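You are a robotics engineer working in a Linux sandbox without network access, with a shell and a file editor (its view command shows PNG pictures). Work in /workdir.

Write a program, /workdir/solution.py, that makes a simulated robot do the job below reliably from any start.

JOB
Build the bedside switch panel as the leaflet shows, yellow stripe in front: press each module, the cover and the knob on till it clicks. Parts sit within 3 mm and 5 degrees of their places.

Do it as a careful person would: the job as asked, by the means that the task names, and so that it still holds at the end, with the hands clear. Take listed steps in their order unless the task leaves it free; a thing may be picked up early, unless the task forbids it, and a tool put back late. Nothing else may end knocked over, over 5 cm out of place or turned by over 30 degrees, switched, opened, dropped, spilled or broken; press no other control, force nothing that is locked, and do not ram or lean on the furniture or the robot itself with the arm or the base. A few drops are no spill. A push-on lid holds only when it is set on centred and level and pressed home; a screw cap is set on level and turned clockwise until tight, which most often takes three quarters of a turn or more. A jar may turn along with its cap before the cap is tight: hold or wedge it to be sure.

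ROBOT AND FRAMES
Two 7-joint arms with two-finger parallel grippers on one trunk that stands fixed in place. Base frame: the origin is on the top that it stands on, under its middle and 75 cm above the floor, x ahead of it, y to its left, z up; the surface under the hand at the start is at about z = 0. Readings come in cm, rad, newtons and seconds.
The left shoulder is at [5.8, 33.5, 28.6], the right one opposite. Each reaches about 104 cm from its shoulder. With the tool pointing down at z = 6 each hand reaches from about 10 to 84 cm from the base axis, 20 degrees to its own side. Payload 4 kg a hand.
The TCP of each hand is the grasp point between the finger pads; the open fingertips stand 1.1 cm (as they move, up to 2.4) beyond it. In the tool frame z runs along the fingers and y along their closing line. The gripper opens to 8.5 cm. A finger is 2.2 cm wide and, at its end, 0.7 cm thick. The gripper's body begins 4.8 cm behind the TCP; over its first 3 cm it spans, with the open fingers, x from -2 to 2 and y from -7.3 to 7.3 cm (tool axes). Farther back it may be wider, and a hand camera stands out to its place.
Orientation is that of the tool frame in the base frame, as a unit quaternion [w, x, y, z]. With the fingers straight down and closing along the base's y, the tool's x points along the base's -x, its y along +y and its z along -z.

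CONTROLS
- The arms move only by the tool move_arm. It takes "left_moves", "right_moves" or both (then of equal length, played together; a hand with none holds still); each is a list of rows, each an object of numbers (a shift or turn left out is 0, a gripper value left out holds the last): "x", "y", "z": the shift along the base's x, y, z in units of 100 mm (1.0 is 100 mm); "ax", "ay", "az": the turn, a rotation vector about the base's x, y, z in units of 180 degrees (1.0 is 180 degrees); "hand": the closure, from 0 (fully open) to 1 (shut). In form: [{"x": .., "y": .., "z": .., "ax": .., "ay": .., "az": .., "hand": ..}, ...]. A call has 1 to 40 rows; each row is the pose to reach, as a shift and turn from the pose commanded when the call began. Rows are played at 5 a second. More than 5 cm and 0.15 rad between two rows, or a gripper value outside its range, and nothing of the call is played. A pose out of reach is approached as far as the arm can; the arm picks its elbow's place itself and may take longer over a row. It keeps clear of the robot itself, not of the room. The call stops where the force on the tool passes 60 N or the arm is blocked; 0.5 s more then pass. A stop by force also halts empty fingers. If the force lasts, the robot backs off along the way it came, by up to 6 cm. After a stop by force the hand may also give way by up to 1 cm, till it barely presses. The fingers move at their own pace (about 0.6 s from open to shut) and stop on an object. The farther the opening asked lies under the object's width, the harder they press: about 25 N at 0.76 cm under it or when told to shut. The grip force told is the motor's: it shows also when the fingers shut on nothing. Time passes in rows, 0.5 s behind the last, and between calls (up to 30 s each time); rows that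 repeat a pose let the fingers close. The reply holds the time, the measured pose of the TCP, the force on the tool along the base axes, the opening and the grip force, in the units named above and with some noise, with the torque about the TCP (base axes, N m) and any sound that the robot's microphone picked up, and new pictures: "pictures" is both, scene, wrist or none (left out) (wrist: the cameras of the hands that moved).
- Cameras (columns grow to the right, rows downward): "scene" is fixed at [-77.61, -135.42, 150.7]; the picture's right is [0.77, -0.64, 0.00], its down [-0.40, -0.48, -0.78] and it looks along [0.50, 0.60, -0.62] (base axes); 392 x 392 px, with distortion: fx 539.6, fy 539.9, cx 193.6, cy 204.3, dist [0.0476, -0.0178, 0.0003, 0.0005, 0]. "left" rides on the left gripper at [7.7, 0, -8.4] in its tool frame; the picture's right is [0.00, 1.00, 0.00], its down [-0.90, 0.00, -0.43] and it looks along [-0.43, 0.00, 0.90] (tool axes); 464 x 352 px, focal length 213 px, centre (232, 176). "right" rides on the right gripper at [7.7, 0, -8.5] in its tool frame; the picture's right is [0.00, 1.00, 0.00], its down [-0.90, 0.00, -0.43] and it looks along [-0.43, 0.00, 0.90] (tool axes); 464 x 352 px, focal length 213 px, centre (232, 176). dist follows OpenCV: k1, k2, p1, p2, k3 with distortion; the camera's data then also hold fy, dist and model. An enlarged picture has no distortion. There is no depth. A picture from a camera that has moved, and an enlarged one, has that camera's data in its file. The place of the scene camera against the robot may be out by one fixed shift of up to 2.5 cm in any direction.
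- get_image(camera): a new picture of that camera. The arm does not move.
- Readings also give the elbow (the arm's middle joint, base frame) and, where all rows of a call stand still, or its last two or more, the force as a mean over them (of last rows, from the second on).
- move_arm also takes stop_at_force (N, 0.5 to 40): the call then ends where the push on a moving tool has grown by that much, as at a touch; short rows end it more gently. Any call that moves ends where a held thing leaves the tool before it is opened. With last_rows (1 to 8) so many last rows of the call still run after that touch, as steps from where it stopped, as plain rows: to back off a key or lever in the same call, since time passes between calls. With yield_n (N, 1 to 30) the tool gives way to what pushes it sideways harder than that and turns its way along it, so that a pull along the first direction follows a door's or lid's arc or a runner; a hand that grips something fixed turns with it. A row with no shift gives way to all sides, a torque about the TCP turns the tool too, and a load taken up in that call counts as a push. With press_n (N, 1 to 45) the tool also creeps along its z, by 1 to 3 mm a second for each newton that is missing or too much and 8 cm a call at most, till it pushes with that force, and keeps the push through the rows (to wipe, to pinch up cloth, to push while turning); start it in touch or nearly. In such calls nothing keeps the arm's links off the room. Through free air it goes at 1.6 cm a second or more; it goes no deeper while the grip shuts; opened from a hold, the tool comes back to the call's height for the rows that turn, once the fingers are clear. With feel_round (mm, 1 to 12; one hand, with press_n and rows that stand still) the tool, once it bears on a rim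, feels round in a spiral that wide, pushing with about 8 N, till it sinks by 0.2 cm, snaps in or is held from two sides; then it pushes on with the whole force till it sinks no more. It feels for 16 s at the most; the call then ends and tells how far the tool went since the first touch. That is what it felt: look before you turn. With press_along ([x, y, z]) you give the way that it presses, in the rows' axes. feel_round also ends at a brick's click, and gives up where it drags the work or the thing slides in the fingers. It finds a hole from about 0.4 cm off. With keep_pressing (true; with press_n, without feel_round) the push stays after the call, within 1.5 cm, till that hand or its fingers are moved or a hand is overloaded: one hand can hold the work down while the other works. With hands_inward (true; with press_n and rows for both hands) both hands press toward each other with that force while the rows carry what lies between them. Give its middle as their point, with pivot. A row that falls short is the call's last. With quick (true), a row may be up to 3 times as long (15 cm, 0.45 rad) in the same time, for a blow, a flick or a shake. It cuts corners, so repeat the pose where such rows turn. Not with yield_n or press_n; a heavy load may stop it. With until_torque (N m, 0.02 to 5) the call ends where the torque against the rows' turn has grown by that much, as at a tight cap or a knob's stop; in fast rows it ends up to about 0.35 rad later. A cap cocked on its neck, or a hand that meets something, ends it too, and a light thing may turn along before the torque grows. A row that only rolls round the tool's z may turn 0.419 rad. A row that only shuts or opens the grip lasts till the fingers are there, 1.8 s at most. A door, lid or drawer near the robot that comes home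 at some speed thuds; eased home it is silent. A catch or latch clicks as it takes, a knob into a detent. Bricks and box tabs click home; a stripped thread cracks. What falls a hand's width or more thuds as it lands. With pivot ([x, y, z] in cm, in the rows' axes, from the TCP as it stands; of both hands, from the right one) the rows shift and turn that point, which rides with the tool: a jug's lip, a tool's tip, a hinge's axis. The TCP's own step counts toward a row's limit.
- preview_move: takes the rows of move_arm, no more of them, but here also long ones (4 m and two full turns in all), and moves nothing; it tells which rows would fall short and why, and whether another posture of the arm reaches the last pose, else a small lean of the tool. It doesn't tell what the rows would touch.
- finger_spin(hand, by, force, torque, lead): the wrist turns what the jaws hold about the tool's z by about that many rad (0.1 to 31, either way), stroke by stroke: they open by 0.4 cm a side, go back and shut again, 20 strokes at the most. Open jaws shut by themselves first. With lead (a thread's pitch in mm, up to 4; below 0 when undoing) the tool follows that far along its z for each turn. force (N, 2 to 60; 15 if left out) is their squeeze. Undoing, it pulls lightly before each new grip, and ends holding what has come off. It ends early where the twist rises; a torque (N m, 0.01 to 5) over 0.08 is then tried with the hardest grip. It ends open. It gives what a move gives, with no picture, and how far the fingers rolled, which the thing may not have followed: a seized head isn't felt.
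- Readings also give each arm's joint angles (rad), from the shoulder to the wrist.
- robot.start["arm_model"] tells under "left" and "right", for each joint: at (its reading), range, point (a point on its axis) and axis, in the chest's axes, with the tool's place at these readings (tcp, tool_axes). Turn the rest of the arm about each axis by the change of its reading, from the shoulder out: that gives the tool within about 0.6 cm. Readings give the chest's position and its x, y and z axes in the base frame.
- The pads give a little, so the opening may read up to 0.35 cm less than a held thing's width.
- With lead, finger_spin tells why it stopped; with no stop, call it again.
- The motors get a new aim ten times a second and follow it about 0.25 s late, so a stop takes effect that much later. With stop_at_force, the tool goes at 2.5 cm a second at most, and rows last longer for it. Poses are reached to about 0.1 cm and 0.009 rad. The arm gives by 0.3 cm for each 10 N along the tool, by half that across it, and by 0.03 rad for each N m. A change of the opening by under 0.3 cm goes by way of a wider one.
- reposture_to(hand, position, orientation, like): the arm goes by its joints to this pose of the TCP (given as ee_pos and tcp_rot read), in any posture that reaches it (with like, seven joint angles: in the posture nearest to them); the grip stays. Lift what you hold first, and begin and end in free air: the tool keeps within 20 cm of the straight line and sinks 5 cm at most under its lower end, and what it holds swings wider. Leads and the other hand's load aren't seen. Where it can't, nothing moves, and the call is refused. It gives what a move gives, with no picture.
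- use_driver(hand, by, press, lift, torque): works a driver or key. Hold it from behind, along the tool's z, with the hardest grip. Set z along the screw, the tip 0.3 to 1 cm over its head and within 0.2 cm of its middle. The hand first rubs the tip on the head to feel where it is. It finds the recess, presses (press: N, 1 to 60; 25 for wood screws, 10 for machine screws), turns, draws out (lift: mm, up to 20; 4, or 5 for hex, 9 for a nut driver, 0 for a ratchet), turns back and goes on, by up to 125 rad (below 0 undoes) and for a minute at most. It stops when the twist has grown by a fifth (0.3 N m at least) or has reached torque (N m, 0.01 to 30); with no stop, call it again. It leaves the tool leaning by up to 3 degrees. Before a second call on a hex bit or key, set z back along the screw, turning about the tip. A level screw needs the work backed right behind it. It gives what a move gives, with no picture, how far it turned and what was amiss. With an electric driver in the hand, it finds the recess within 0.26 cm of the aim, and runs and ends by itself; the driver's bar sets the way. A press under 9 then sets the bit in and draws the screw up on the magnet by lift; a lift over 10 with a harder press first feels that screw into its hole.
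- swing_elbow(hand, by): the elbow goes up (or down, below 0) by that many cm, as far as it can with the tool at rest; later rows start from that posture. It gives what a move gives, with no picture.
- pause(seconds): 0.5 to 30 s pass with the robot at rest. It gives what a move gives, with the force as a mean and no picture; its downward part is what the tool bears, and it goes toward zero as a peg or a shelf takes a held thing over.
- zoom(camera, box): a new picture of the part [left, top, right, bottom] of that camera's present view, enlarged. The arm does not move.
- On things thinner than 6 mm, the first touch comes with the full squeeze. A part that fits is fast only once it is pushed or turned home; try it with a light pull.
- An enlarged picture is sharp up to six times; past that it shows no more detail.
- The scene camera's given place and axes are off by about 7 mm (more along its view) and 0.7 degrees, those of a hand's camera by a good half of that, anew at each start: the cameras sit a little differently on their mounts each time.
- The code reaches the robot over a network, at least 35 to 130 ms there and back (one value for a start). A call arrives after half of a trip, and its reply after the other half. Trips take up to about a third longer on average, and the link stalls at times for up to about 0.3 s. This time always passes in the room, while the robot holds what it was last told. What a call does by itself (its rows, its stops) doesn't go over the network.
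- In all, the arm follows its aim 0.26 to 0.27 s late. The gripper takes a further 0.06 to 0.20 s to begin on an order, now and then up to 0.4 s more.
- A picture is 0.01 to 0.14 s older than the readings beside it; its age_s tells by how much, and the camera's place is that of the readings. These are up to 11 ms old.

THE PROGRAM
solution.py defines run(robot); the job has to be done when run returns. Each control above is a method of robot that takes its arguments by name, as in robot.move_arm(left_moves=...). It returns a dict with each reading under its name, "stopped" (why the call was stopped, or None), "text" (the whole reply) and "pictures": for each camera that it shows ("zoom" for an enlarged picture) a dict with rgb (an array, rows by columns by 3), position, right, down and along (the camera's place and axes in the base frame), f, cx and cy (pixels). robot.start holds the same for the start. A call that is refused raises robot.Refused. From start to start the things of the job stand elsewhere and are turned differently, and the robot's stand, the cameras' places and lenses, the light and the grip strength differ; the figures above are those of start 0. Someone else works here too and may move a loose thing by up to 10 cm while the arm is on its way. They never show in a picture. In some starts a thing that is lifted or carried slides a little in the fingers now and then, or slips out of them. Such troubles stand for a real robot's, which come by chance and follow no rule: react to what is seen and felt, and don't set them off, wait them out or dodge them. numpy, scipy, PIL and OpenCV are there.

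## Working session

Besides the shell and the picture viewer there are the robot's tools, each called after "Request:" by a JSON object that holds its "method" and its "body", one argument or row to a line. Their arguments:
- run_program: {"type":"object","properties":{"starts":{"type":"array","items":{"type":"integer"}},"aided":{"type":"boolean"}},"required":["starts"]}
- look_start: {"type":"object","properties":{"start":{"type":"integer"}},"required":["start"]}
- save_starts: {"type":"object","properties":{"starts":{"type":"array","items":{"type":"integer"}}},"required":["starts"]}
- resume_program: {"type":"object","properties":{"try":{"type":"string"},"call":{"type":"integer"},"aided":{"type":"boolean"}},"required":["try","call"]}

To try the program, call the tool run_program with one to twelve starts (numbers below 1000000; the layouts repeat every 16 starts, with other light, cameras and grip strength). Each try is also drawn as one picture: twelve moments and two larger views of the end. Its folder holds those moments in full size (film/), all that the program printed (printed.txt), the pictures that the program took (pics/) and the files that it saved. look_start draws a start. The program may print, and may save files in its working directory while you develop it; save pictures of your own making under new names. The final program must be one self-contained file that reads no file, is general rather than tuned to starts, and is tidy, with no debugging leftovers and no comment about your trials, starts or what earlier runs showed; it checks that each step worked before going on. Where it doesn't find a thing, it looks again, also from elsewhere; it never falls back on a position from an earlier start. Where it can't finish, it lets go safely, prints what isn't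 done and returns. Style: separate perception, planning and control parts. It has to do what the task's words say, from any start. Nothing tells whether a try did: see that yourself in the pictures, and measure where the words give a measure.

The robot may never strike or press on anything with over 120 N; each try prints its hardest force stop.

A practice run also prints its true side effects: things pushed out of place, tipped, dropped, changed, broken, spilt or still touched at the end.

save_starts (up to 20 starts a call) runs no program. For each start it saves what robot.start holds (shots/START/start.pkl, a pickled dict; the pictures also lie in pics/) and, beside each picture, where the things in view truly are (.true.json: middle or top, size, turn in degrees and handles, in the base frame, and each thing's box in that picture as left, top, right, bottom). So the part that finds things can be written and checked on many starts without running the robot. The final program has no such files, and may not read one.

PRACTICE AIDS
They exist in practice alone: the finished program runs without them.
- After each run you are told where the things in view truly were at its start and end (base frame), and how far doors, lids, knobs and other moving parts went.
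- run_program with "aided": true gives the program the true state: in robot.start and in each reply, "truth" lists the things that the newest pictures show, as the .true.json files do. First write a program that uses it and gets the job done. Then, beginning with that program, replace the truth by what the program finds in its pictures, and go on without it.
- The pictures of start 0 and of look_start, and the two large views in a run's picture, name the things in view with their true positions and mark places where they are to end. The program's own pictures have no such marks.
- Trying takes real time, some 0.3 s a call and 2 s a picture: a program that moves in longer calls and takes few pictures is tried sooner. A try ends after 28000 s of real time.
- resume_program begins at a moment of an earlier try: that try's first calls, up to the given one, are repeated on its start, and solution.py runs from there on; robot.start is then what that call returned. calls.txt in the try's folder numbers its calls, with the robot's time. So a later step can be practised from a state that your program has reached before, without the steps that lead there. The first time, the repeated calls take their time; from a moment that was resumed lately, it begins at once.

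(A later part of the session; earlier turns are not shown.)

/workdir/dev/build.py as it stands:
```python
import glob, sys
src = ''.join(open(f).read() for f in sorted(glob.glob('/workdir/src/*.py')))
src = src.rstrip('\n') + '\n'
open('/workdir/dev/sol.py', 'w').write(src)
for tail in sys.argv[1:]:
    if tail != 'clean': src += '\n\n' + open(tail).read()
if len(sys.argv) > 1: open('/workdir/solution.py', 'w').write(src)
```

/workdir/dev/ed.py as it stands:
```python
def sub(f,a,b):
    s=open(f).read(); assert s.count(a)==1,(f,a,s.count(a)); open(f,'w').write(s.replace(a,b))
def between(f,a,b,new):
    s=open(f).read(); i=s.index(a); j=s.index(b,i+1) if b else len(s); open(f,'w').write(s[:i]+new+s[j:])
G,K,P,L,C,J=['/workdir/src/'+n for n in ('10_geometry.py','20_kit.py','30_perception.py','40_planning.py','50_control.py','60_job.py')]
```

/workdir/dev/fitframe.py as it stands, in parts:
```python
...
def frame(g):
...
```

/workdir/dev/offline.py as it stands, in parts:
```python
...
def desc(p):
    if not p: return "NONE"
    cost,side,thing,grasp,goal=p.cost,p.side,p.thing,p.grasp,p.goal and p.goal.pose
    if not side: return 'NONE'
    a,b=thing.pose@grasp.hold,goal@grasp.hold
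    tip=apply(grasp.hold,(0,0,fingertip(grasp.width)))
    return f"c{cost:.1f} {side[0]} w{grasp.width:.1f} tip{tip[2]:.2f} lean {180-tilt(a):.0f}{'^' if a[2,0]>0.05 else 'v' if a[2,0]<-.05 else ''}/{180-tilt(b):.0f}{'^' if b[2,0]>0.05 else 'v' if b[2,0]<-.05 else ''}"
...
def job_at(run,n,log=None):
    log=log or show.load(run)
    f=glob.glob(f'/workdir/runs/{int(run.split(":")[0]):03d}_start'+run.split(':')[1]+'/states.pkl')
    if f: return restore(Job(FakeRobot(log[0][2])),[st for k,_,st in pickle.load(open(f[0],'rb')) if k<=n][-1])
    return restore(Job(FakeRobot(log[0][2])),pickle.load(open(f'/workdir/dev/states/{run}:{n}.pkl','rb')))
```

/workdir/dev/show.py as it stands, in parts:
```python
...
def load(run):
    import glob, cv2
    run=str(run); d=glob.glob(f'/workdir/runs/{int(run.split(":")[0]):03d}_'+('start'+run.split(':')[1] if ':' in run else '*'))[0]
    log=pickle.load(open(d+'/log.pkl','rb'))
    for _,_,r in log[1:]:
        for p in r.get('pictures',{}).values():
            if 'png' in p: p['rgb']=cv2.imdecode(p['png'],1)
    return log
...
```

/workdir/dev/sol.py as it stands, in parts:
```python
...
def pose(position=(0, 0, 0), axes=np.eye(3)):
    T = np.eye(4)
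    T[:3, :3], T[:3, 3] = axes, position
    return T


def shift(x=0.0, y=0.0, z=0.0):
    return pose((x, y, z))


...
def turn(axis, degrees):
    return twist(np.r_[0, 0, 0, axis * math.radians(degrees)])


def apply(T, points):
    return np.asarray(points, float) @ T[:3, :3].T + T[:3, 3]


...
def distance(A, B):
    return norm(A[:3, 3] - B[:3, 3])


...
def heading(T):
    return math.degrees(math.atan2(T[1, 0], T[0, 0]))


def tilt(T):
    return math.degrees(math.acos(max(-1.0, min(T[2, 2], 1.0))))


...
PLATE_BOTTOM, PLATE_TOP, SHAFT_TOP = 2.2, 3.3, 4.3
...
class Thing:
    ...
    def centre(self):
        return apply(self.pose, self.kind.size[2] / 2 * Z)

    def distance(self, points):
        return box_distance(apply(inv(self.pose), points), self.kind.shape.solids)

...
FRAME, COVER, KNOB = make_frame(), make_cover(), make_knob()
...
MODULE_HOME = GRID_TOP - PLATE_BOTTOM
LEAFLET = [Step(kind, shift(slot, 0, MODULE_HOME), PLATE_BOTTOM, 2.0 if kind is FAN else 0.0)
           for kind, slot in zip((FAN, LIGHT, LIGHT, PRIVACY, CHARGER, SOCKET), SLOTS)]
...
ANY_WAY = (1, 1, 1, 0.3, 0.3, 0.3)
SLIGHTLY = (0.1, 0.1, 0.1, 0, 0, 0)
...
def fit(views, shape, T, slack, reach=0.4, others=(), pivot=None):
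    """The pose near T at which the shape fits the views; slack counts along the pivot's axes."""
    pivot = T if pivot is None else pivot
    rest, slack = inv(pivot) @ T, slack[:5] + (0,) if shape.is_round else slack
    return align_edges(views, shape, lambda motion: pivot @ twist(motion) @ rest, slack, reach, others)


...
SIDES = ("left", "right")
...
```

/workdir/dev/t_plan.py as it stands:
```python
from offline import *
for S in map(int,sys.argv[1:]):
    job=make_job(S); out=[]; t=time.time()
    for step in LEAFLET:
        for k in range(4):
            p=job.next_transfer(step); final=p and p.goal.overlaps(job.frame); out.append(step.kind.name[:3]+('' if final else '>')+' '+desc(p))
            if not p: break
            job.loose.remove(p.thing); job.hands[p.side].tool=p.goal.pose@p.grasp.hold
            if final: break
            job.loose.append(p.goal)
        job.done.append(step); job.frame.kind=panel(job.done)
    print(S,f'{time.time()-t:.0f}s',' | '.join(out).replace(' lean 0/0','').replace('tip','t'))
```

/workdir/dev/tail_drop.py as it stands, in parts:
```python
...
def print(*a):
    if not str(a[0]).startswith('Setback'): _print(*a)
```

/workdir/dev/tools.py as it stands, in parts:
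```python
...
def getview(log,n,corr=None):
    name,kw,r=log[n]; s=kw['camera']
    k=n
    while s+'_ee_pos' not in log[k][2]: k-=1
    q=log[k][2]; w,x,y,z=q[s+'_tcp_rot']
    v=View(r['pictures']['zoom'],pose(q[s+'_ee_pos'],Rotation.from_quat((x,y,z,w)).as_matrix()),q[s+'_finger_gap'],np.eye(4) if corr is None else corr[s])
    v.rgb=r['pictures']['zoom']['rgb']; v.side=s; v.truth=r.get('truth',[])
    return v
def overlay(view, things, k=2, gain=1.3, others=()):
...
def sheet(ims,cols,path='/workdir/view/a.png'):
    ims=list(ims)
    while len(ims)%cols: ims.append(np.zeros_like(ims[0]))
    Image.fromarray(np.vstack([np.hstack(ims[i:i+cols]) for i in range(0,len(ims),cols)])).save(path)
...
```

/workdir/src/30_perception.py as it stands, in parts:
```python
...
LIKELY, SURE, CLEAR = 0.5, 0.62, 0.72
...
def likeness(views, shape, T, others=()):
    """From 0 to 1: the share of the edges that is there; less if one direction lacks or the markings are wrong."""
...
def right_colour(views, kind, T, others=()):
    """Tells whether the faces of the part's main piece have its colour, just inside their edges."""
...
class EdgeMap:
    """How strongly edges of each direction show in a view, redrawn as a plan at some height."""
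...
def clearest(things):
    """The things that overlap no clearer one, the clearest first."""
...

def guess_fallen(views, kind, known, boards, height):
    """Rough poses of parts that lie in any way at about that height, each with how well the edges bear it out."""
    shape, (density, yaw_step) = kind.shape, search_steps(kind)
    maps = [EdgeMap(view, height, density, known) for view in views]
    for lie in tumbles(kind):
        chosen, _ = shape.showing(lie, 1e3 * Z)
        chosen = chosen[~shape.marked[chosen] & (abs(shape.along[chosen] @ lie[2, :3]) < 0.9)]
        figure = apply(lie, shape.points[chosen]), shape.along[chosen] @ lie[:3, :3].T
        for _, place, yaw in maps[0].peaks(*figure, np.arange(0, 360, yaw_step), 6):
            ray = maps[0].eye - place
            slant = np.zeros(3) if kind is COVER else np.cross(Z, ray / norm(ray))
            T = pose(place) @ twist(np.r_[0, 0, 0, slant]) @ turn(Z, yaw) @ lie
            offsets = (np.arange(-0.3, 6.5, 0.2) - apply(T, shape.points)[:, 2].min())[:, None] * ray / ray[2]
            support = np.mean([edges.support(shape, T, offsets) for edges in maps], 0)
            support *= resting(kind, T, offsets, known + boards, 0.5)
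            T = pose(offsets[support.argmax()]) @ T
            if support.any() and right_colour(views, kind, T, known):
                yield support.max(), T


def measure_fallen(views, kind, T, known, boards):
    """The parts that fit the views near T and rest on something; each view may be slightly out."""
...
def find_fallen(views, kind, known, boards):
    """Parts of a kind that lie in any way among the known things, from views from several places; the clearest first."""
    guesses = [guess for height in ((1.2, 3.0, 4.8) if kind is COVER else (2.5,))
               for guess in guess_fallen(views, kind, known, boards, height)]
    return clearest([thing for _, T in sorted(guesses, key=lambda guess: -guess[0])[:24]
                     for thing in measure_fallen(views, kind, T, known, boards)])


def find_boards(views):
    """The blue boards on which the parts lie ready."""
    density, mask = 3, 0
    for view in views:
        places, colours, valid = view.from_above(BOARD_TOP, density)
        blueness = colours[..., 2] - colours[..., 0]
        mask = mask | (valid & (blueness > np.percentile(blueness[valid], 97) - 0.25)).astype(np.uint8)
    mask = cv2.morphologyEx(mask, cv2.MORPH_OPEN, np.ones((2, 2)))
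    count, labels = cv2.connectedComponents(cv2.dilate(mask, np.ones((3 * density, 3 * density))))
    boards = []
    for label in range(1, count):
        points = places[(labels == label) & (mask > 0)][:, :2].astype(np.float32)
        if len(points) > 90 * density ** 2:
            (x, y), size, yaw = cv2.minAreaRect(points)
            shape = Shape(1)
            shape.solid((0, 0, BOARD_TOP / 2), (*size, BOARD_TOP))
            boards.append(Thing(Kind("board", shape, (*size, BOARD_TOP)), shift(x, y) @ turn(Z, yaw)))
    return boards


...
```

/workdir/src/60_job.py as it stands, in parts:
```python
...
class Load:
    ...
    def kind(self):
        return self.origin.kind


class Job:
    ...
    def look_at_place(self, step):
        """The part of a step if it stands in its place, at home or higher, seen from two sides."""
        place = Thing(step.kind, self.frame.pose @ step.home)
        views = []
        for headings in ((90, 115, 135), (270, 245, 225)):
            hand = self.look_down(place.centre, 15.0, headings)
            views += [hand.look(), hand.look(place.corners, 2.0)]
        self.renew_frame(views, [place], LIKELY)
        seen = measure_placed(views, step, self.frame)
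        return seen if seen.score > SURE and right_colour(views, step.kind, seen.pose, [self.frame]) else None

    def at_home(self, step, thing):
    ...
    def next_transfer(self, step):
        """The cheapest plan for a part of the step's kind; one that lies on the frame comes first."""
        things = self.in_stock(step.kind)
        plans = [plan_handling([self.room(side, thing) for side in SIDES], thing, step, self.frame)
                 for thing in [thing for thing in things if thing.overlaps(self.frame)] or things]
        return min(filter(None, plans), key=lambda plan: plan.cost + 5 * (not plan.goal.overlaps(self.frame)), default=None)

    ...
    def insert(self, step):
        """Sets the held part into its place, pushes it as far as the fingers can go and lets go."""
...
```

```bash
cd /workdir/dev; export OMP_NUM_THREADS=1; python3 build.py; (python3 t_plan.py 0 1 2 3 4 5 6 7 > o1.txt 2>&1 &) ; python3 t_plan.py 8 9 10 11 12 13 14 15 > o2.txt 2>&1; sleep 5; cat o1.txt o2.txt | cut -c1-420
```

```text
0 6s fan c1.9 r w4.5 t1.35 | lig c1.9 r w4.5 t1.35 | lig c5.7 r w2.2 t2.30 | pri c3.0 r w4.5 t1.35 | cha c3.3 r w4.5 t1.35 | thr c1.9 l w4.5 t1.35 | cov c2.9 l w5.9 t0.05 | kno c3.1 l w2.6 t0.35
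1 14s fan c6.2 r w4.4 t1.45 lean 22v/22v | lig c2.0 r w4.5 t1.35 | lig> c6.3 l w2.2 t1.56 lean 32v/32v | lig c4.0 l w4.5 t2.31 lean 12v/12v | pri> c3.0 r w4.5 t1.45 lean 22^/22^ | pri c3.3 r w4.5 t1.35 | cha c6.4 r w4.5 t1.38 lean 12v/12v | thr c2.1 l w4.5 t1.35 | cov c3.8 r w5.9 t0.06 lean 12v/12v | kno c4.1 l w2.6 t0.60 lean 12v/12v
2 3s fan c1.9 r w4.5 t1.35 | lig c1.9 r w4.5 t1.35 | lig c2.7 r w4.5 t1.35 | pri c4.0 r w4.5 t1.35 | cha c3.6 r w4.5 t1.35 | thr c1.9 l w4.5 t1.35 | cov c2.9 l w5.9 t0.05 | kno c3.0 l w2.6 t0.35
3 4s fan c2.1 r w4.5 t1.35 | lig c2.0 r w4.5 t1.35 | lig c5.1 r w4.5 t1.92 lean 12^/12^ | pri c4.2 l w4.5 t1.92 lean 12v/12v | cha c4.2 l w4.5 t1.96 lean 22v/22v | thr c2.1 l w4.5 t1.35 | cov c3.3 l w5.9 t0.05 | kno c3.9 l w2.6 t0.60 lean 12v/12v
4 4s fan c1.9 r w4.5 t1.35 | lig c3.1 r w4.5 t1.35 | lig c6.8 r w2.2 t2.55 lean 12v/12v | pri c4.2 l w4.5 t1.96 lean 22v/22v | cha c4.1 r w4.5 t1.38 lean 12v/12v | thr c3.0 l w4.5 t1.35 | cov c3.5 l w5.9 t0.05 | kno c4.5 l w2.6 t0.60 lean 12v/12v
5 3s fan c1.8 r w4.5 t1.35 | lig c2.0 r w4.5 t1.35 | lig c6.7 r w2.2 t2.55 lean 12v/12v | pri c4.0 r w4.5 t1.35 | cha c3.1 r w4.5 t1.35 | thr c2.2 l w4.5 t1.35 | cov c3.4 l w5.9 t0.05 | kno c4.3 l w2.6 t0.60 lean 12v/12v
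6 2s fan c2.9 r w4.5 t1.35 | lig c1.9 r w4.5 t1.35 | lig c7.1 r w2.2 t2.55 lean 12v/12v | pri c4.4 r w4.5 t1.35 | cha c2.6 r w4.5 t1.35 | thr c2.9 l w4.5 t1.35 | cov c2.9 l w5.9 t0.05 | kno c4.0 l w2.6 t0.60 lean 12v/12v
7 2s fan c2.2 r w4.5 t1.35 | lig c2.2 l w4.5 t1.35 | lig c3.6 r w4.5 t1.35 | pri c4.8 r w4.5 t1.38 lean 12^/12^ | cha c3.4 r w4.5 t1.38 lean 12v/12v | thr c2.1 l w4.5 t1.35 | cov c4.9 r w5.9 t0.31 lean 22v/22v | kno c4.6 r w2.6 t0.60 lean 12v/12v
8 7s fan c2.6 r w4.5 t1.35 | lig c2.0 r w4.5 t1.35 | lig c7.0 l w4.5 t1.96 lean 22v/22v | pri c7.6 l w2.2 t2.55 lean 12v/12v | cha c3.3 r w4.5 t1.35 | thr c1.8 l w4.5 t1.35 | cov c3.3 l w5.9 t0.05 | kno c3.5 l w2.6 t0.35
9 3s fan c2.6 r w4.5 t1.35 | lig c1.9 r w4.5 t1.35 | lig c4.4 r w4.5 t1.92 lean 12^/12^ | pri c4.4 l w4.5 t1.96 lean 22v/22v | cha c2.6 r w4.5 t1.35 | thr c1.9 l w4.5 t1.35 | cov c2.8 l w5.9 t0.05 | kno c3.2 l w2.6 t0.35
10 3s fan c1.9 r w4.5 t1.35 | lig c1.9 r w4.5 t1.35 | lig c3.1 r w4.5 t1.35 | pri c4.1 r w4.5 t1.35 | cha c3.8 r w4.5 t1.35 | thr c1.9 l w4.5 t1.35 | cov c2.9 l w5.9 t0.05 | kno c3.2 l w2.6 t0.35
11 5s fan c2.1 r w4.5 t1.35 | lig c2.1 r w4.5 t1.35 | lig c6.4 r w4.5 t1.92 lean 12^/12^ | pri c4.5 l w4.5 t2.55 lean 12v/12v | cha c4.3 l w4.5 t1.96 lean 22v/22v | thr c2.2 l w4.5 t1.35 | cov c3.7 r w5.9 t0.06 lean 12v/12v | kno c3.9 l w2.6 t0.60 lean 12v/12v
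12 4s fan c3.3 r w4.5 t1.35 | lig c4.9 r w4.5 t1.35 | lig c5.7 r w2.2 t2.30 | pri c4.1 l w4.5 t1.96 lean 22v/22v | cha c2.5 r w4.5 t1.35 | thr c1.9 l w4.5 t1.35 | cov c2.8 l w5.9 t0.05 | kno c3.2 l w2.6 t0.35
13 3s fan c2.9 r w4.5 t1.35 | lig c1.9 r w4.5 t1.35 | lig c7.1 r w2.2 t2.55 lean 12v/12v | pri c4.4 r w4.5 t1.35 | cha c2.8 r w4.5 t1.35 | thr c2.8 l w4.5 t1.35 | cov c2.9 l w5.9 t0.05 | kno c4.1 l w2.6 t0.60 lean 12v/12v
14 10s fan c4.7 r w4.4 t1.38 lean 12v/12v | lig c2.0 r w4.5 t1.35 | lig> c6.3 l w2.2 t1.56 lean 32v/32v | lig c4.0 l w4.5 t2.31 lean 12v/12v | pri> c3.0 r w4.5 t1.45 lean 22^/22^ | pri c3.6 r w4.5 t1.35 | cha c6.5 r w4.5 t1.38 lean 12v/12v | thr c2.2 l w4.5 t1.35 | cov c3.8 r w5.9 t0.06 lean 12v/12v | kno c3.9 l w2.6 t0.60 lean 12v/12v
15 3s fan c2.4 r w4.5 t1.35 | lig c2.1 r w4.5 t1.35 | lig c5.6 r w2.2 t2.30 | pri c3.8 l w4.5 t1.92 lean 12v/12v | cha c4.2 r w4.5 t1.38 lean 12v/12v | thr c1.9 l w4.5 t1.35 | cov c4.6 r w5.9 t0.31 lean 22v/22v | kno c4.3 l w2.6 t0.60 lean 12^/12^
```

```bash
cd /workdir/dev; export OMP_NUM_THREADS=1; (timeout 500 python3 t_fall.py "range(0,25)" > o1.txt 2>&1 &) ; timeout 500 python3 t_fall.py "range(25,50)" > o2.txt 2>&1; sleep 20; cat o1.txt o2.txt | cut -c1-150 | awk '{print $1,$2,$3,$4,$NF}' | column -c 200; grep FAIL o1.txt o2.txt | cut -c1-250
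```

```text
o1.txt:FAIL 4 L11 knob [19.87 -3.64  1.18] tilt90 top->46 | NONE 3s
o2.txt:FAIL 29 L14 fan m [17.78 27.84  3.45] tilt180 top->7 | NONE 12s
o2.txt:FAIL 31 L8 knob [ 20.85 -21.18   1.6 ] tilt180 top->-82 | NONE 65s
o2.txt:FAIL 34 L1 fan m [19.26 18.29  5.68] tilt86 top->133 | NONE 4s
o2.txt:FAIL 46 L8 knob [ 22.35 -23.99   1.6 ] tilt180 top->91 | NONE 58sbash: column: command not found
```

```bash
cd /workdir/dev; pgrep -fa t_fall; cat o1.txt o2.txt | awk '{printf "%s %s %s %s %s; ", $1,$2,$3,$4,$NF} END {print ""}'; echo; grep -c OK o1.txt o2.txt; grep FAIL o1.txt o2.txt | cut -c1-250
```

```text
OK 0 L13 three 3s; OK 1 L7 charg 3s; OK 2 L13 light 10s; OK 3 L12 fan 4s; FAIL 4 L11 knob 3s; OK 5 L10 cover 0s; OK 6 L7 charg 1s; OK 7 L15 three 5s; OK 8 L11 light 27s; OK 9 L6 cover 0s; OK 10 L12 knob 9s; OK 11 L2 light 2s; OK 12 L9 light 6s; OK 13 L14 cover 0s; OK 14 L2 cover 0s; OK 15 L14 three 8s; OK 16 L8 charg 2s; OK 17 L11 cover 0s; OK 18 L14 priva 27s; OK 19 L9 priva 2s; OK 20 L14 light 9s; OK 21 L4 cover 0s; OK 22 L12 light 1s; OK 23 L0 three 3s; OK 24 L6 light 2s; OK 25 L8 light 2s; OK 26 L13 priva 4s; OK 27 L0 three 1s; OK 28 L10 cover 0s; FAIL 29 L14 fan 12s; OK 30 L1 light 8s; FAIL 31 L8 knob 65s; OK 32 L14 light 15s; OK 33 L14 priva 2s; FAIL 34 L1 fan 4s; OK 35 L1 light 3s; OK 36 L6 light 20s; OK 37 L2 three 3s; OK 38 L3 priva 6s; OK 39 L15 charg 5s; OK 40 L8 three 1s; OK 41 L10 knob 7s; OK 42 L1 cover 0s; OK 43 L8 three 2s; OK 44 L10 fan 7s; OK 45 L14 charg 9s; FAIL 46 L8 knob 58s; OK 47 L1 three 5s; OK 48 L2 priva 9s; OK 49 L0 light 34s; 

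o1.txt:24
o2.txt:21
o1.txt:FAIL 4 L11 knob [19.87 -3.64  1.18] tilt90 top->46 | NONE 3s
o2.txt:FAIL 29 L14 fan m [17.78 27.84  3.45] tilt180 top->7 | NONE 12s
o2.txt:FAIL 31 L8 knob [ 20.85 -21.18   1.6 ] tilt180 top->-82 | NONE 65s
o2.txt:FAIL 34 L1 fan m [19.26 18.29  5.68] tilt86 top->133 | NONE 4s
o2.txt:FAIL 46 L8 knob [ 22.35 -23.99   1.6 ] tilt180 top->91 | NONE 58s
```

```bash
cd /workdir/dev; export OMP_NUM_THREADS=1; cat nt.sh; ./nt.sh 20 2013 760 850 150 | head -70; cat tools.py | head -60
```

```text
#!/bin/bash
# nt.sh RUN START from to
awk -v a=$3 -v b=$4 '{n=substr($1,2)+0} n>=a && n<=b' /workdir/runs/$(printf %03d $1)_start$2/notes.txt | cut -c1-${5:-150} | sed 's/  */ /g'
[761] frame frame@[20.16, -1.38, 0.0],-88,0,s0.89
[761] placed three@[0.01, -0.15, 0.72],-0,1,s0.31
[761] look_at_place -> 
[761] search three
[763] search -> three@[18.29, -17.61, 0.8],-89,0,s0.87
[763] pick left three@[18.29, -17.61, 0.8],-89,0,s0.87 g(w=4.48,c=0.0,lean=0)
[765] re three@[18.34, -17.63, 0.94],-89,0,s0.87
[768] re three@[18.34, -17.63, 0.87],-89,0,s0.87
[772] look_at_load -> three@[20.44, -8.06, 6.26],-88,0,s0.89 
[772] frame frame@[20.15, -1.37, 0.0],-88,0,s0.82
[781] placed three@[0.1, -0.0, 0.31],0,0,s0.94
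[781] frame frame@[20.14, -1.35, 0.0],-88,0,s0.91
[781] placed three@[0.12, 0.01, 0.31],0,0,s0.94
[781] press three
[783] [20.35, -8.26, 7.01] F=[-0.3, 0.8, 2.1] gap=0.0 snap the force on the tool changed by as much as 
[784] press -> 
[784] pick left cover@[26.01, -26.92, 1.62],-90,0,s0.95 g(w=5.90,c=1.4,lean=0)
[786] re cover@[26.08, -26.87, 1.61],-90,0,s0.95
[789] re cover@[26.08, -26.89, 1.61],-90,0,s0.95
[790] DROP cover at [20.2, -2.8, 8.3]
[792] SETBACK the cover slipped out of the fingers
[799] frame frame@[20.14, -1.39, 0.0],-88,0,s0.73
[799] placed cover@[0.05, -0.07, 0.78],-0,1,s0.44
[799] look_at_place -> 
[799] search cover
import sys; sys.path.insert(0,'/workdir/dev')
from sol import *
import time, show
from PIL import Image
np.set_printoptions(precision=2,suppress=True,linewidth=190)
def getview(log,n,corr=None):
    name,kw,r=log[n]; s=kw['camera']
    k=n
    while s+'_ee_pos' not in log[k][2]: k-=1
    q=log[k][2]; w,x,y,z=q[s+'_tcp_rot']
    v=View(r['pictures']['zoom'],pose(q[s+'_ee_pos'],Rotation.from_quat((x,y,z,w)).as_matrix()),q[s+'_finger_gap'],np.eye(4) if corr is None else corr[s])
    v.rgb=r['pictures']['zoom']['rgb']; v.side=s; v.truth=r.get('truth',[])
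    return v
def overlay(view, things, k=2, gain=1.3, others=()):
    im = cv2.resize(np.clip(view.rgb * gain, 0, 255).astype(np.uint8), None, fx=k, fy=k, interpolation=cv2.INTER_CUBIC)
    for t in things:
        shape,T=t.kind.shape,t.pose
        M = match_edges(view, shape, T, 0.08, [o for o in others if o is not t]); idx, m, n, w = M.chosen, M.pixels, M.normal, M.strength
        if not len(idx): continue
        uv = view.project(apply(T, shape.points[idx])); r = abs(((uv - m) * n).sum(1))
        for p, ri, wi in zip(uv, r, w):
            cv2.circle(im, (int((p[0] * k - .5) * 16), int((p[1] * k - .5) * 16)), 20, (0, 255, 0) if ri < max(1,.05*view.scale(T[:3,3])) and wi > 0.1 else (255, 0, 255), -1, cv2.LINE_AA, 4)
    return im
def sheet(ims,cols,path='/workdir/view/a.png'):
    ims=list(ims)
    while len(ims)%cols: ims.append(np.zeros_like(ims[0]))
    Image.fromarray(np.vstack([np.hstack(ims[i:i+cols]) for i in range(0,len(ims),cols)])).save(path)
KINDS={'fan module':FAN,'light module':LIGHT,'privacy module':PRIVACY,'charger module':CHARGER,'three pin module':SOCKET,'cover plate':COVER,'fan knob':KNOB,'switch frame':FRAME}
HALF={FAN:2.15,LIGHT:1.8,PRIVACY:1.8,CHARGER:1.65,SOCKET:1.65,COVER:.5,KNOB:.8,FRAME:1.75}
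def truth(r):
    out=[]
    for t in r if isinstance(r,list) else r.get('truth',[]):
        if t['name'] in KINDS:
            k=KINDS[t['name']]; c=t['centre']; z=c[2]-HALF[k]
            for lv in (0,.8,1.6):
                if abs(z-lv)<.07: z=lv
            th=Thing(k,shift(c[0],c[1],z)@turn(Z,t['yaw'])); th.tilt=t['tilt']; th.c=c; out.append(th)
    return out
def corrections(log):
    corr={}
    zs=[n for n,(name,kw,r) in enumerate(log) if name=='zoom']
    F=[t for t in truth(log[zs[1]][2])+truth(log[zs[0]][2]) if t.kind is FRAME][0].pose
    k=4 if log[zs[5]][1]["camera"]==log[zs[2]][1]["camera"] else 3
    for ns in (zs[2:2+k],zs[2+k:2+2*k]):
        V=[getview(log,n) for n in ns]
        corr[V[0].side],F=calibrate(V,F)
    return corr,F
def crop(v,things,size=400,gain=2.0,r=None,others=()):
    t=things[0]; im=overlay(v,things,4,gain,others) if v.scale(t.centre)<30 else overlay(v,things,2,gain,others); k=im.shape[0]//v.rgb.shape[0]
    c=(v.project(t.centre)*k).astype(int); r=int(v.scale(t.centre)*(r or norm(t.kind.size)*.6)*k); p=2000
    im=np.pad(im,((p,p),(p,p),(0,0))); return cv2.resize(im[c[1]-r+p:c[1]+r+p,c[0]-r+p:c[0]+r+p],(size,size),interpolation=cv2.INTER_AREA)
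```

```bash
cd /workdir/dev; export OMP_NUM_THREADS=1; cat > /tmp/e1.py <<'EOF'
import sys; sys.path.insert(0,'/workdir/dev')
from ed import *
sub(P,'''    guesses = [guess for height in ((1.2, 3.0, 4.8) if kind is COVER else (2.5,))
               for guess in guess_fallen(views, kind, known, boards, height)]
    return clearest([thing for _, T in sorted(guesses, key=lambda guess: -guess[0])[:24]
                     for thing in measure_fallen(views, kind, T, known, boards)])
''','''    guesses = sorted(guess_fallen(views, kind, known, boards), key=lambda guess: -guess[0])
    return clearest([thing for _, T in guesses[:24] for thing in measure_fallen(views, kind, T, known, boards)])


def find_askew(views, step, frame):
    """The part of a step if it has caught on the panel, tilted or a little beside its place; the clearest first."""
    middle = shift(z=step.kind.size[2] / 2)
    guesses = [frame.pose @ shift(x, y, step.entry * (0.5 if degrees else 1)) @ step.home @ middle @ turn(X, degrees) @ inv(middle)
               for x, y, degrees in itertools.product((-0.7, 0.7), (-0.4, 0.4), (-13, 0, 13))]
    return clearest([thing for T in guesses for thing in measure_fallen(views, step.kind, T, [frame], []) if thing.score > CLEAR])
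''')
sub(P,'''def guess_fallen(views, kind, known, boards, height):
    """Rough poses of parts that lie in any way at about that height, each with how well the edges bear it out."""''','''def guess_fallen(views, kind, known, boards):
    """Rough poses of parts that lie in any way, each with how well the edges bear it out."""''')
sub(P,"maps = [EdgeMap(view, height, density, known) for view in views]","maps = [EdgeMap(view, 2.5, density, known) for view in views]")
EOF
python3 /tmp/e1.py; python3 build.py; cat > t_cov.py <<'EOF'
from offline import *
def D(L): return [(t.centre.round(1).tolist(),round(heading(t.pose)),round(tilt(t.pose)),round(float(t.score),2)) for t in L[:3] if t]
run='20:2013'; log=show.load(run); job=job_at(run,799,log); corr={s:job.hands[s].correction for s in SIDES}
zs=[n for n in range(792,800) if log[n][0]=='zoom']; print(zs)
V=[getview(log,n,corr) for n in zs]; t=time.time()
F=find_askew(V,LEAFLET[6],job.frame); print(D(F),round(time.time()-t,1))
sheet([overlay(v,F[:1],1,1.3,[job.frame]) for v in V],2)
if F:
    job.loose.append(F[0]); p=job.next_transfer(LEAFLET[6]); print(desc(p), p and p.goal.pose[:3,3])
EOF
python3 t_cov.py
```

```text
[794, 795, 798, 799]
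[] 4.8
```

View /workdir/view/a.png

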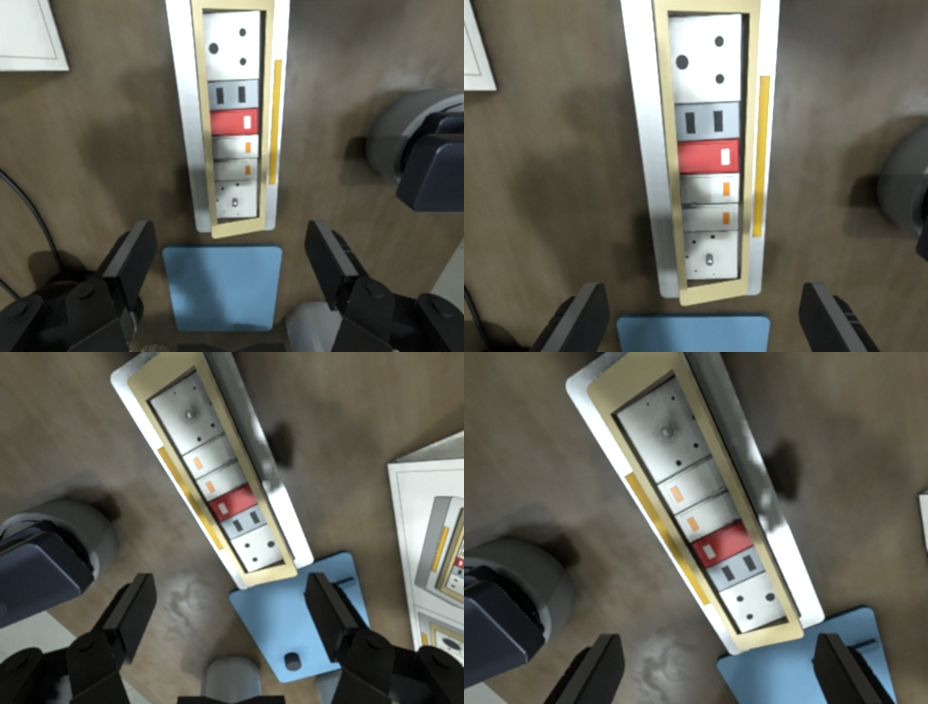

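```bash
cd /workdir/dev; export OMP_NUM_THREADS=1; cat >> t_cov.py <<'EOF'
step=LEAFLET[6]; frame=job.frame; middle=shift(z=.5)
for x,y,degrees in itertools.product((-0.7, 0.7), (-0.4, 0.4), (-13, 0, 13)):
    T=frame.pose @ shift(x, y, step.entry * (0.5 if degrees else 1)) @ step.home @ middle @ turn(X, degrees) @ inv(middle)
    for reach in (.5,.25):
        T=fit(V,COVER.shape,T,ANY_WAY,reach,[frame],T@middle)
    U=inv(frame.pose)@T
    print(x,y,degrees,apply(U,(0,0,.5)),np.degrees(Rotation.from_matrix(U[:3,:3]).as_rotvec()),[round(likeness([v],COVER.shape,fit([v],COVER.shape,T,SLIGHTLY,.15,[frame]),[frame]),2) for v in V],round(frame.distance(apply(T,COVER.shape.points[::3])).min(),2),right_colour(V,COVER,T,[frame]))
EOF
python3 t_cov.py | sed 's/np.float64//g'
```

```text
[794, 795, 798, 799]
[] 5.6
-0.7 -0.4 -13 [-0.87 -0.28  4.54] [-0.73 -3.89 -0.54] [(0.43), (0.36), (0.39), (0.36)] -0.29 True
-0.7 -0.4 0 [-0.36 -0.3   4.81] [-6.09  1.75  0.24] [(0.49), (0.43), (0.43), (0.43)] -0.34 True
-0.7 -0.4 13 [-0.77 -0.27  4.64] [13.01 -0.12 -0.38] [(0.33), (0.34), (0.49), (0.47)] -0.54 True
-0.7 0.4 -13 [-0.56  0.39  4.46] [ 3.7  -1.52  0.06] [(0.45), (0.42), (0.47), (0.44)] -0.42 False
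-0.7 0.4 0 [-0.32  0.4   4.81] [10.75 -1.53  0.06] [(0.57), (0.56), (0.51), (0.52)] -0.49 False
-0.7 0.4 13 [-0.56  0.4   4.47] [ 3.73 -1.5   0.05] [(0.45), (0.42), (0.47), (0.44)] -0.42 False
0.7 -0.4 -13 [ 0.21 -0.3   4.67] [-6.51 -2.98 -0.54] [(0.48), (0.39), (0.35), (0.31)] -0.37 True
0.7 -0.4 0 [ 0.32 -0.3   4.87] [-6.66 -0.78 -0.28] [(0.43), (0.35), (0.25), (0.27)] -0.37 True
0.7 -0.4 13 [ 0.28 -0.29  4.54] [12.13  0.21 -0.48] [(0.32), (0.31), (0.73), (0.63)] -0.16 True
0.7 0.4 -13 [0.19 0.39 4.44] [ 2.96 -1.34  0.01] [(0.43), (0.42), (0.5), (0.45)] -0.38 False
0.7 0.4 0 [0.3  0.4  4.77] [ 8.21 -1.8  -0.  ] [(0.35), (0.32), (0.47), (0.38)] -0.46 False
0.7 0.4 13 [0.2  0.39 4.43] [ 2.61 -1.34  0.  ] [(0.43), (0.42), (0.5), (0.44)] -0.38 False
```

```bash
cd /workdir/dev; export OMP_NUM_THREADS=1; sed -i 's/for x,y,degrees in itertools.product((-0.7, 0.7), (-0.4, 0.4), (-13, 0, 13)):/for x,y,degrees in itertools.product((-.3,0,.3), (-0.4,-.15), (13,)):/' t_cov.py; cat >> t_cov.py <<'EOF'
T0=shift(19.8,-1.4,4.6)@turn(Z,-88)@turn(X,13)@shift(z=-.5)
T=fit(V,COVER.shape,T0,ANY_WAY,.3,[frame],T0@middle)
print([v.side for v in V],[round(likeness([v],COVER.shape,T,[frame]),2) for v in V])
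sheet([overlay(v,[Thing(COVER,T)],2,1.3,[job.frame]) for v in V[1::2]],1)
EOF
python3 t_cov.py | sed 's/np.float64//g'
```

```text
[794, 795, 798, 799]
[] 3.8
-0.3 -0.4 13 [-0.12 -0.27  4.64] [12.94 -0.21 -0.36] [(0.78), (0.82), (0.86), (0.88)] -0.0 True
-0.3 -0.15 13 [-0.12 -0.27  4.64] [12.94 -0.21 -0.36] [(0.78), (0.82), (0.86), (0.88)] -0.0 True
0 -0.4 13 [ 0.   -0.28  4.63] [12.9   0.54 -0.55] [(0.84), (0.89), (0.85), (0.89)] -0.03 True
0 -0.15 13 [ 0.   -0.28  4.63] [12.9   0.54 -0.55] [(0.84), (0.89), (0.85), (0.89)] -0.03 True
0.3 -0.4 13 [ 0.   -0.28  4.63] [12.9   0.54 -0.55] [(0.84), (0.89), (0.85), (0.89)] -0.03 True
0.3 -0.15 13 [ 0.   -0.28  4.63] [12.9   0.54 -0.55] [(0.84), (0.89), (0.85), (0.89)] -0.03 True
['left', 'left', 'left', 'left'] [(0.77), (0.84), (0.86), (0.88)]
```

View /workdir/view/a.png

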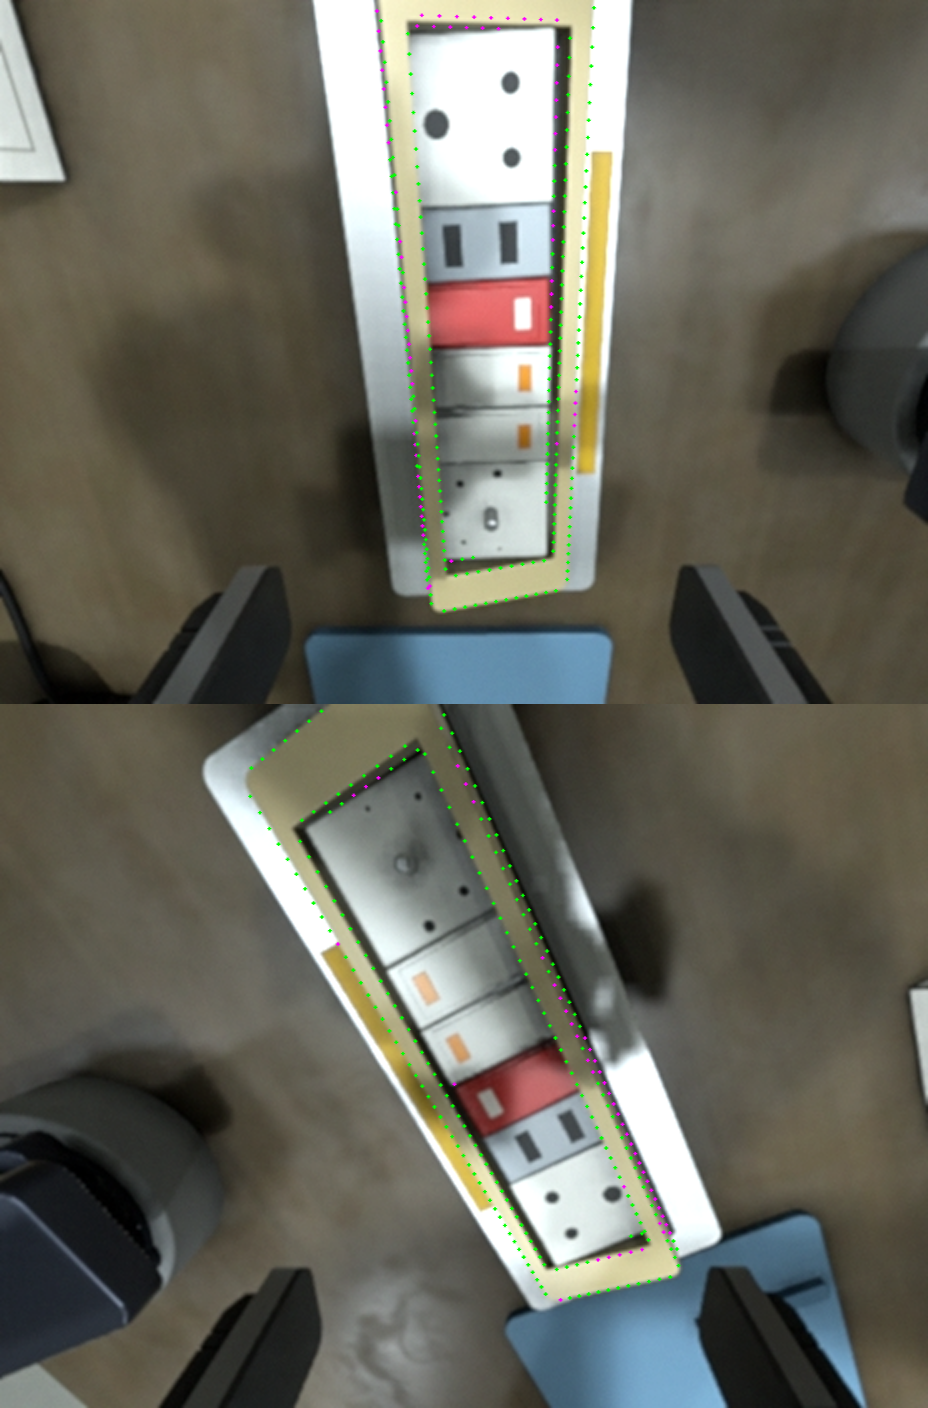

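```bash
cd /workdir/dev; export OMP_NUM_THREADS=1; cat > /tmp/e2.py <<'EOF'
import sys; sys.path.insert(0,'/workdir/dev')
from ed import *
between(P,'def find_askew(','def find_boards(','''def find_caught_cover(views, frame):
    """The cover where it has caught on the modules, with a side or an end on top of them; the clearest first."""
    guesses = [frame.pose @ shift(x, y, MODULE_HOME + PLATE_TOP) @ turn(X, -13 * np.sign(y)) @ shift(z=-0.5)
               for x, y in itertools.product((0, -0.6, 0.6, -1.2, 1.2), (0, -0.4, 0.4, -1.0, 1.0))]
    return clearest([thing for T in guesses for thing in measure_fallen(views, COVER, T, [frame], []) if thing.score > CLEAR])


''')
sub(J,'''        """The part of a step if it stands in its place, at home or higher, seen from two sides."""''',
'''        """The part of a step if it stands in its place, at home or higher, seen from two sides.

        A cover that lies askew there counts as loose again.
        """''')
sub(J,'''        return seen if seen.score > SURE and right_colour(views, step.kind, seen.pose, [self.frame]) else None
''','''        if seen.score > SURE and right_colour(views, step.kind, seen.pose, [self.frame]):
            return seen
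        for cover in find_caught_cover(views, self.frame)[:1] if step.kind is COVER else ():
            self.loose, self.lost_at = self.loose + [cover], None
        return None
''')
EOF
python3 /tmp/e2.py; python3 build.py; cat > t_cov.py <<'EOF'
from offline import *
def D(L): return [(t.centre.round(1).tolist(),round(heading(t.pose)),round(tilt(t.pose)),round(float(t.score),2)) for t in L[:3] if t]
run='20:2013'; log=show.load(run); job=job_at(run,799,log); corr={s:job.hands[s].correction for s in SIDES}
zs=[n for n in range(792,800) if log[n][0]=='zoom']; print(zs)
V=[getview(log,n,corr) for n in zs]; t=time.time()
F=find_caught_cover(V,job.frame); print(D(F),round(time.time()-t,1))
if F:
    job.loose.append(F[0]); t=time.time(); p=job.next_transfer(LEAFLET[6]); print(desc(p), p and p.goal.pose[:3,3],time.time()-t)
EOF
python3 t_cov.py
```

```text
[794, 795, 798, 799]
[([19.9, -1.4, 4.6], -89, 13, 0.87)] 7.6
c2.5 l w5.9 tip0.05 lean 13/0 [20.14 -1.39  3.5 ] 0.20141029357910156
```

```bash
cd /workdir/dev; python3 build.py tail_rec.py; cp -r ../src ../src_021; tail -3 ../solution.py
```

```text
            p['png'] = cv2.imencode('.png', p.pop('rgb'))[1]
    pickle.dump(rec.states, open('states.pkl', 'wb'))
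    pickle.dump(rec.log, open('log.pkl', 'wb'))
```

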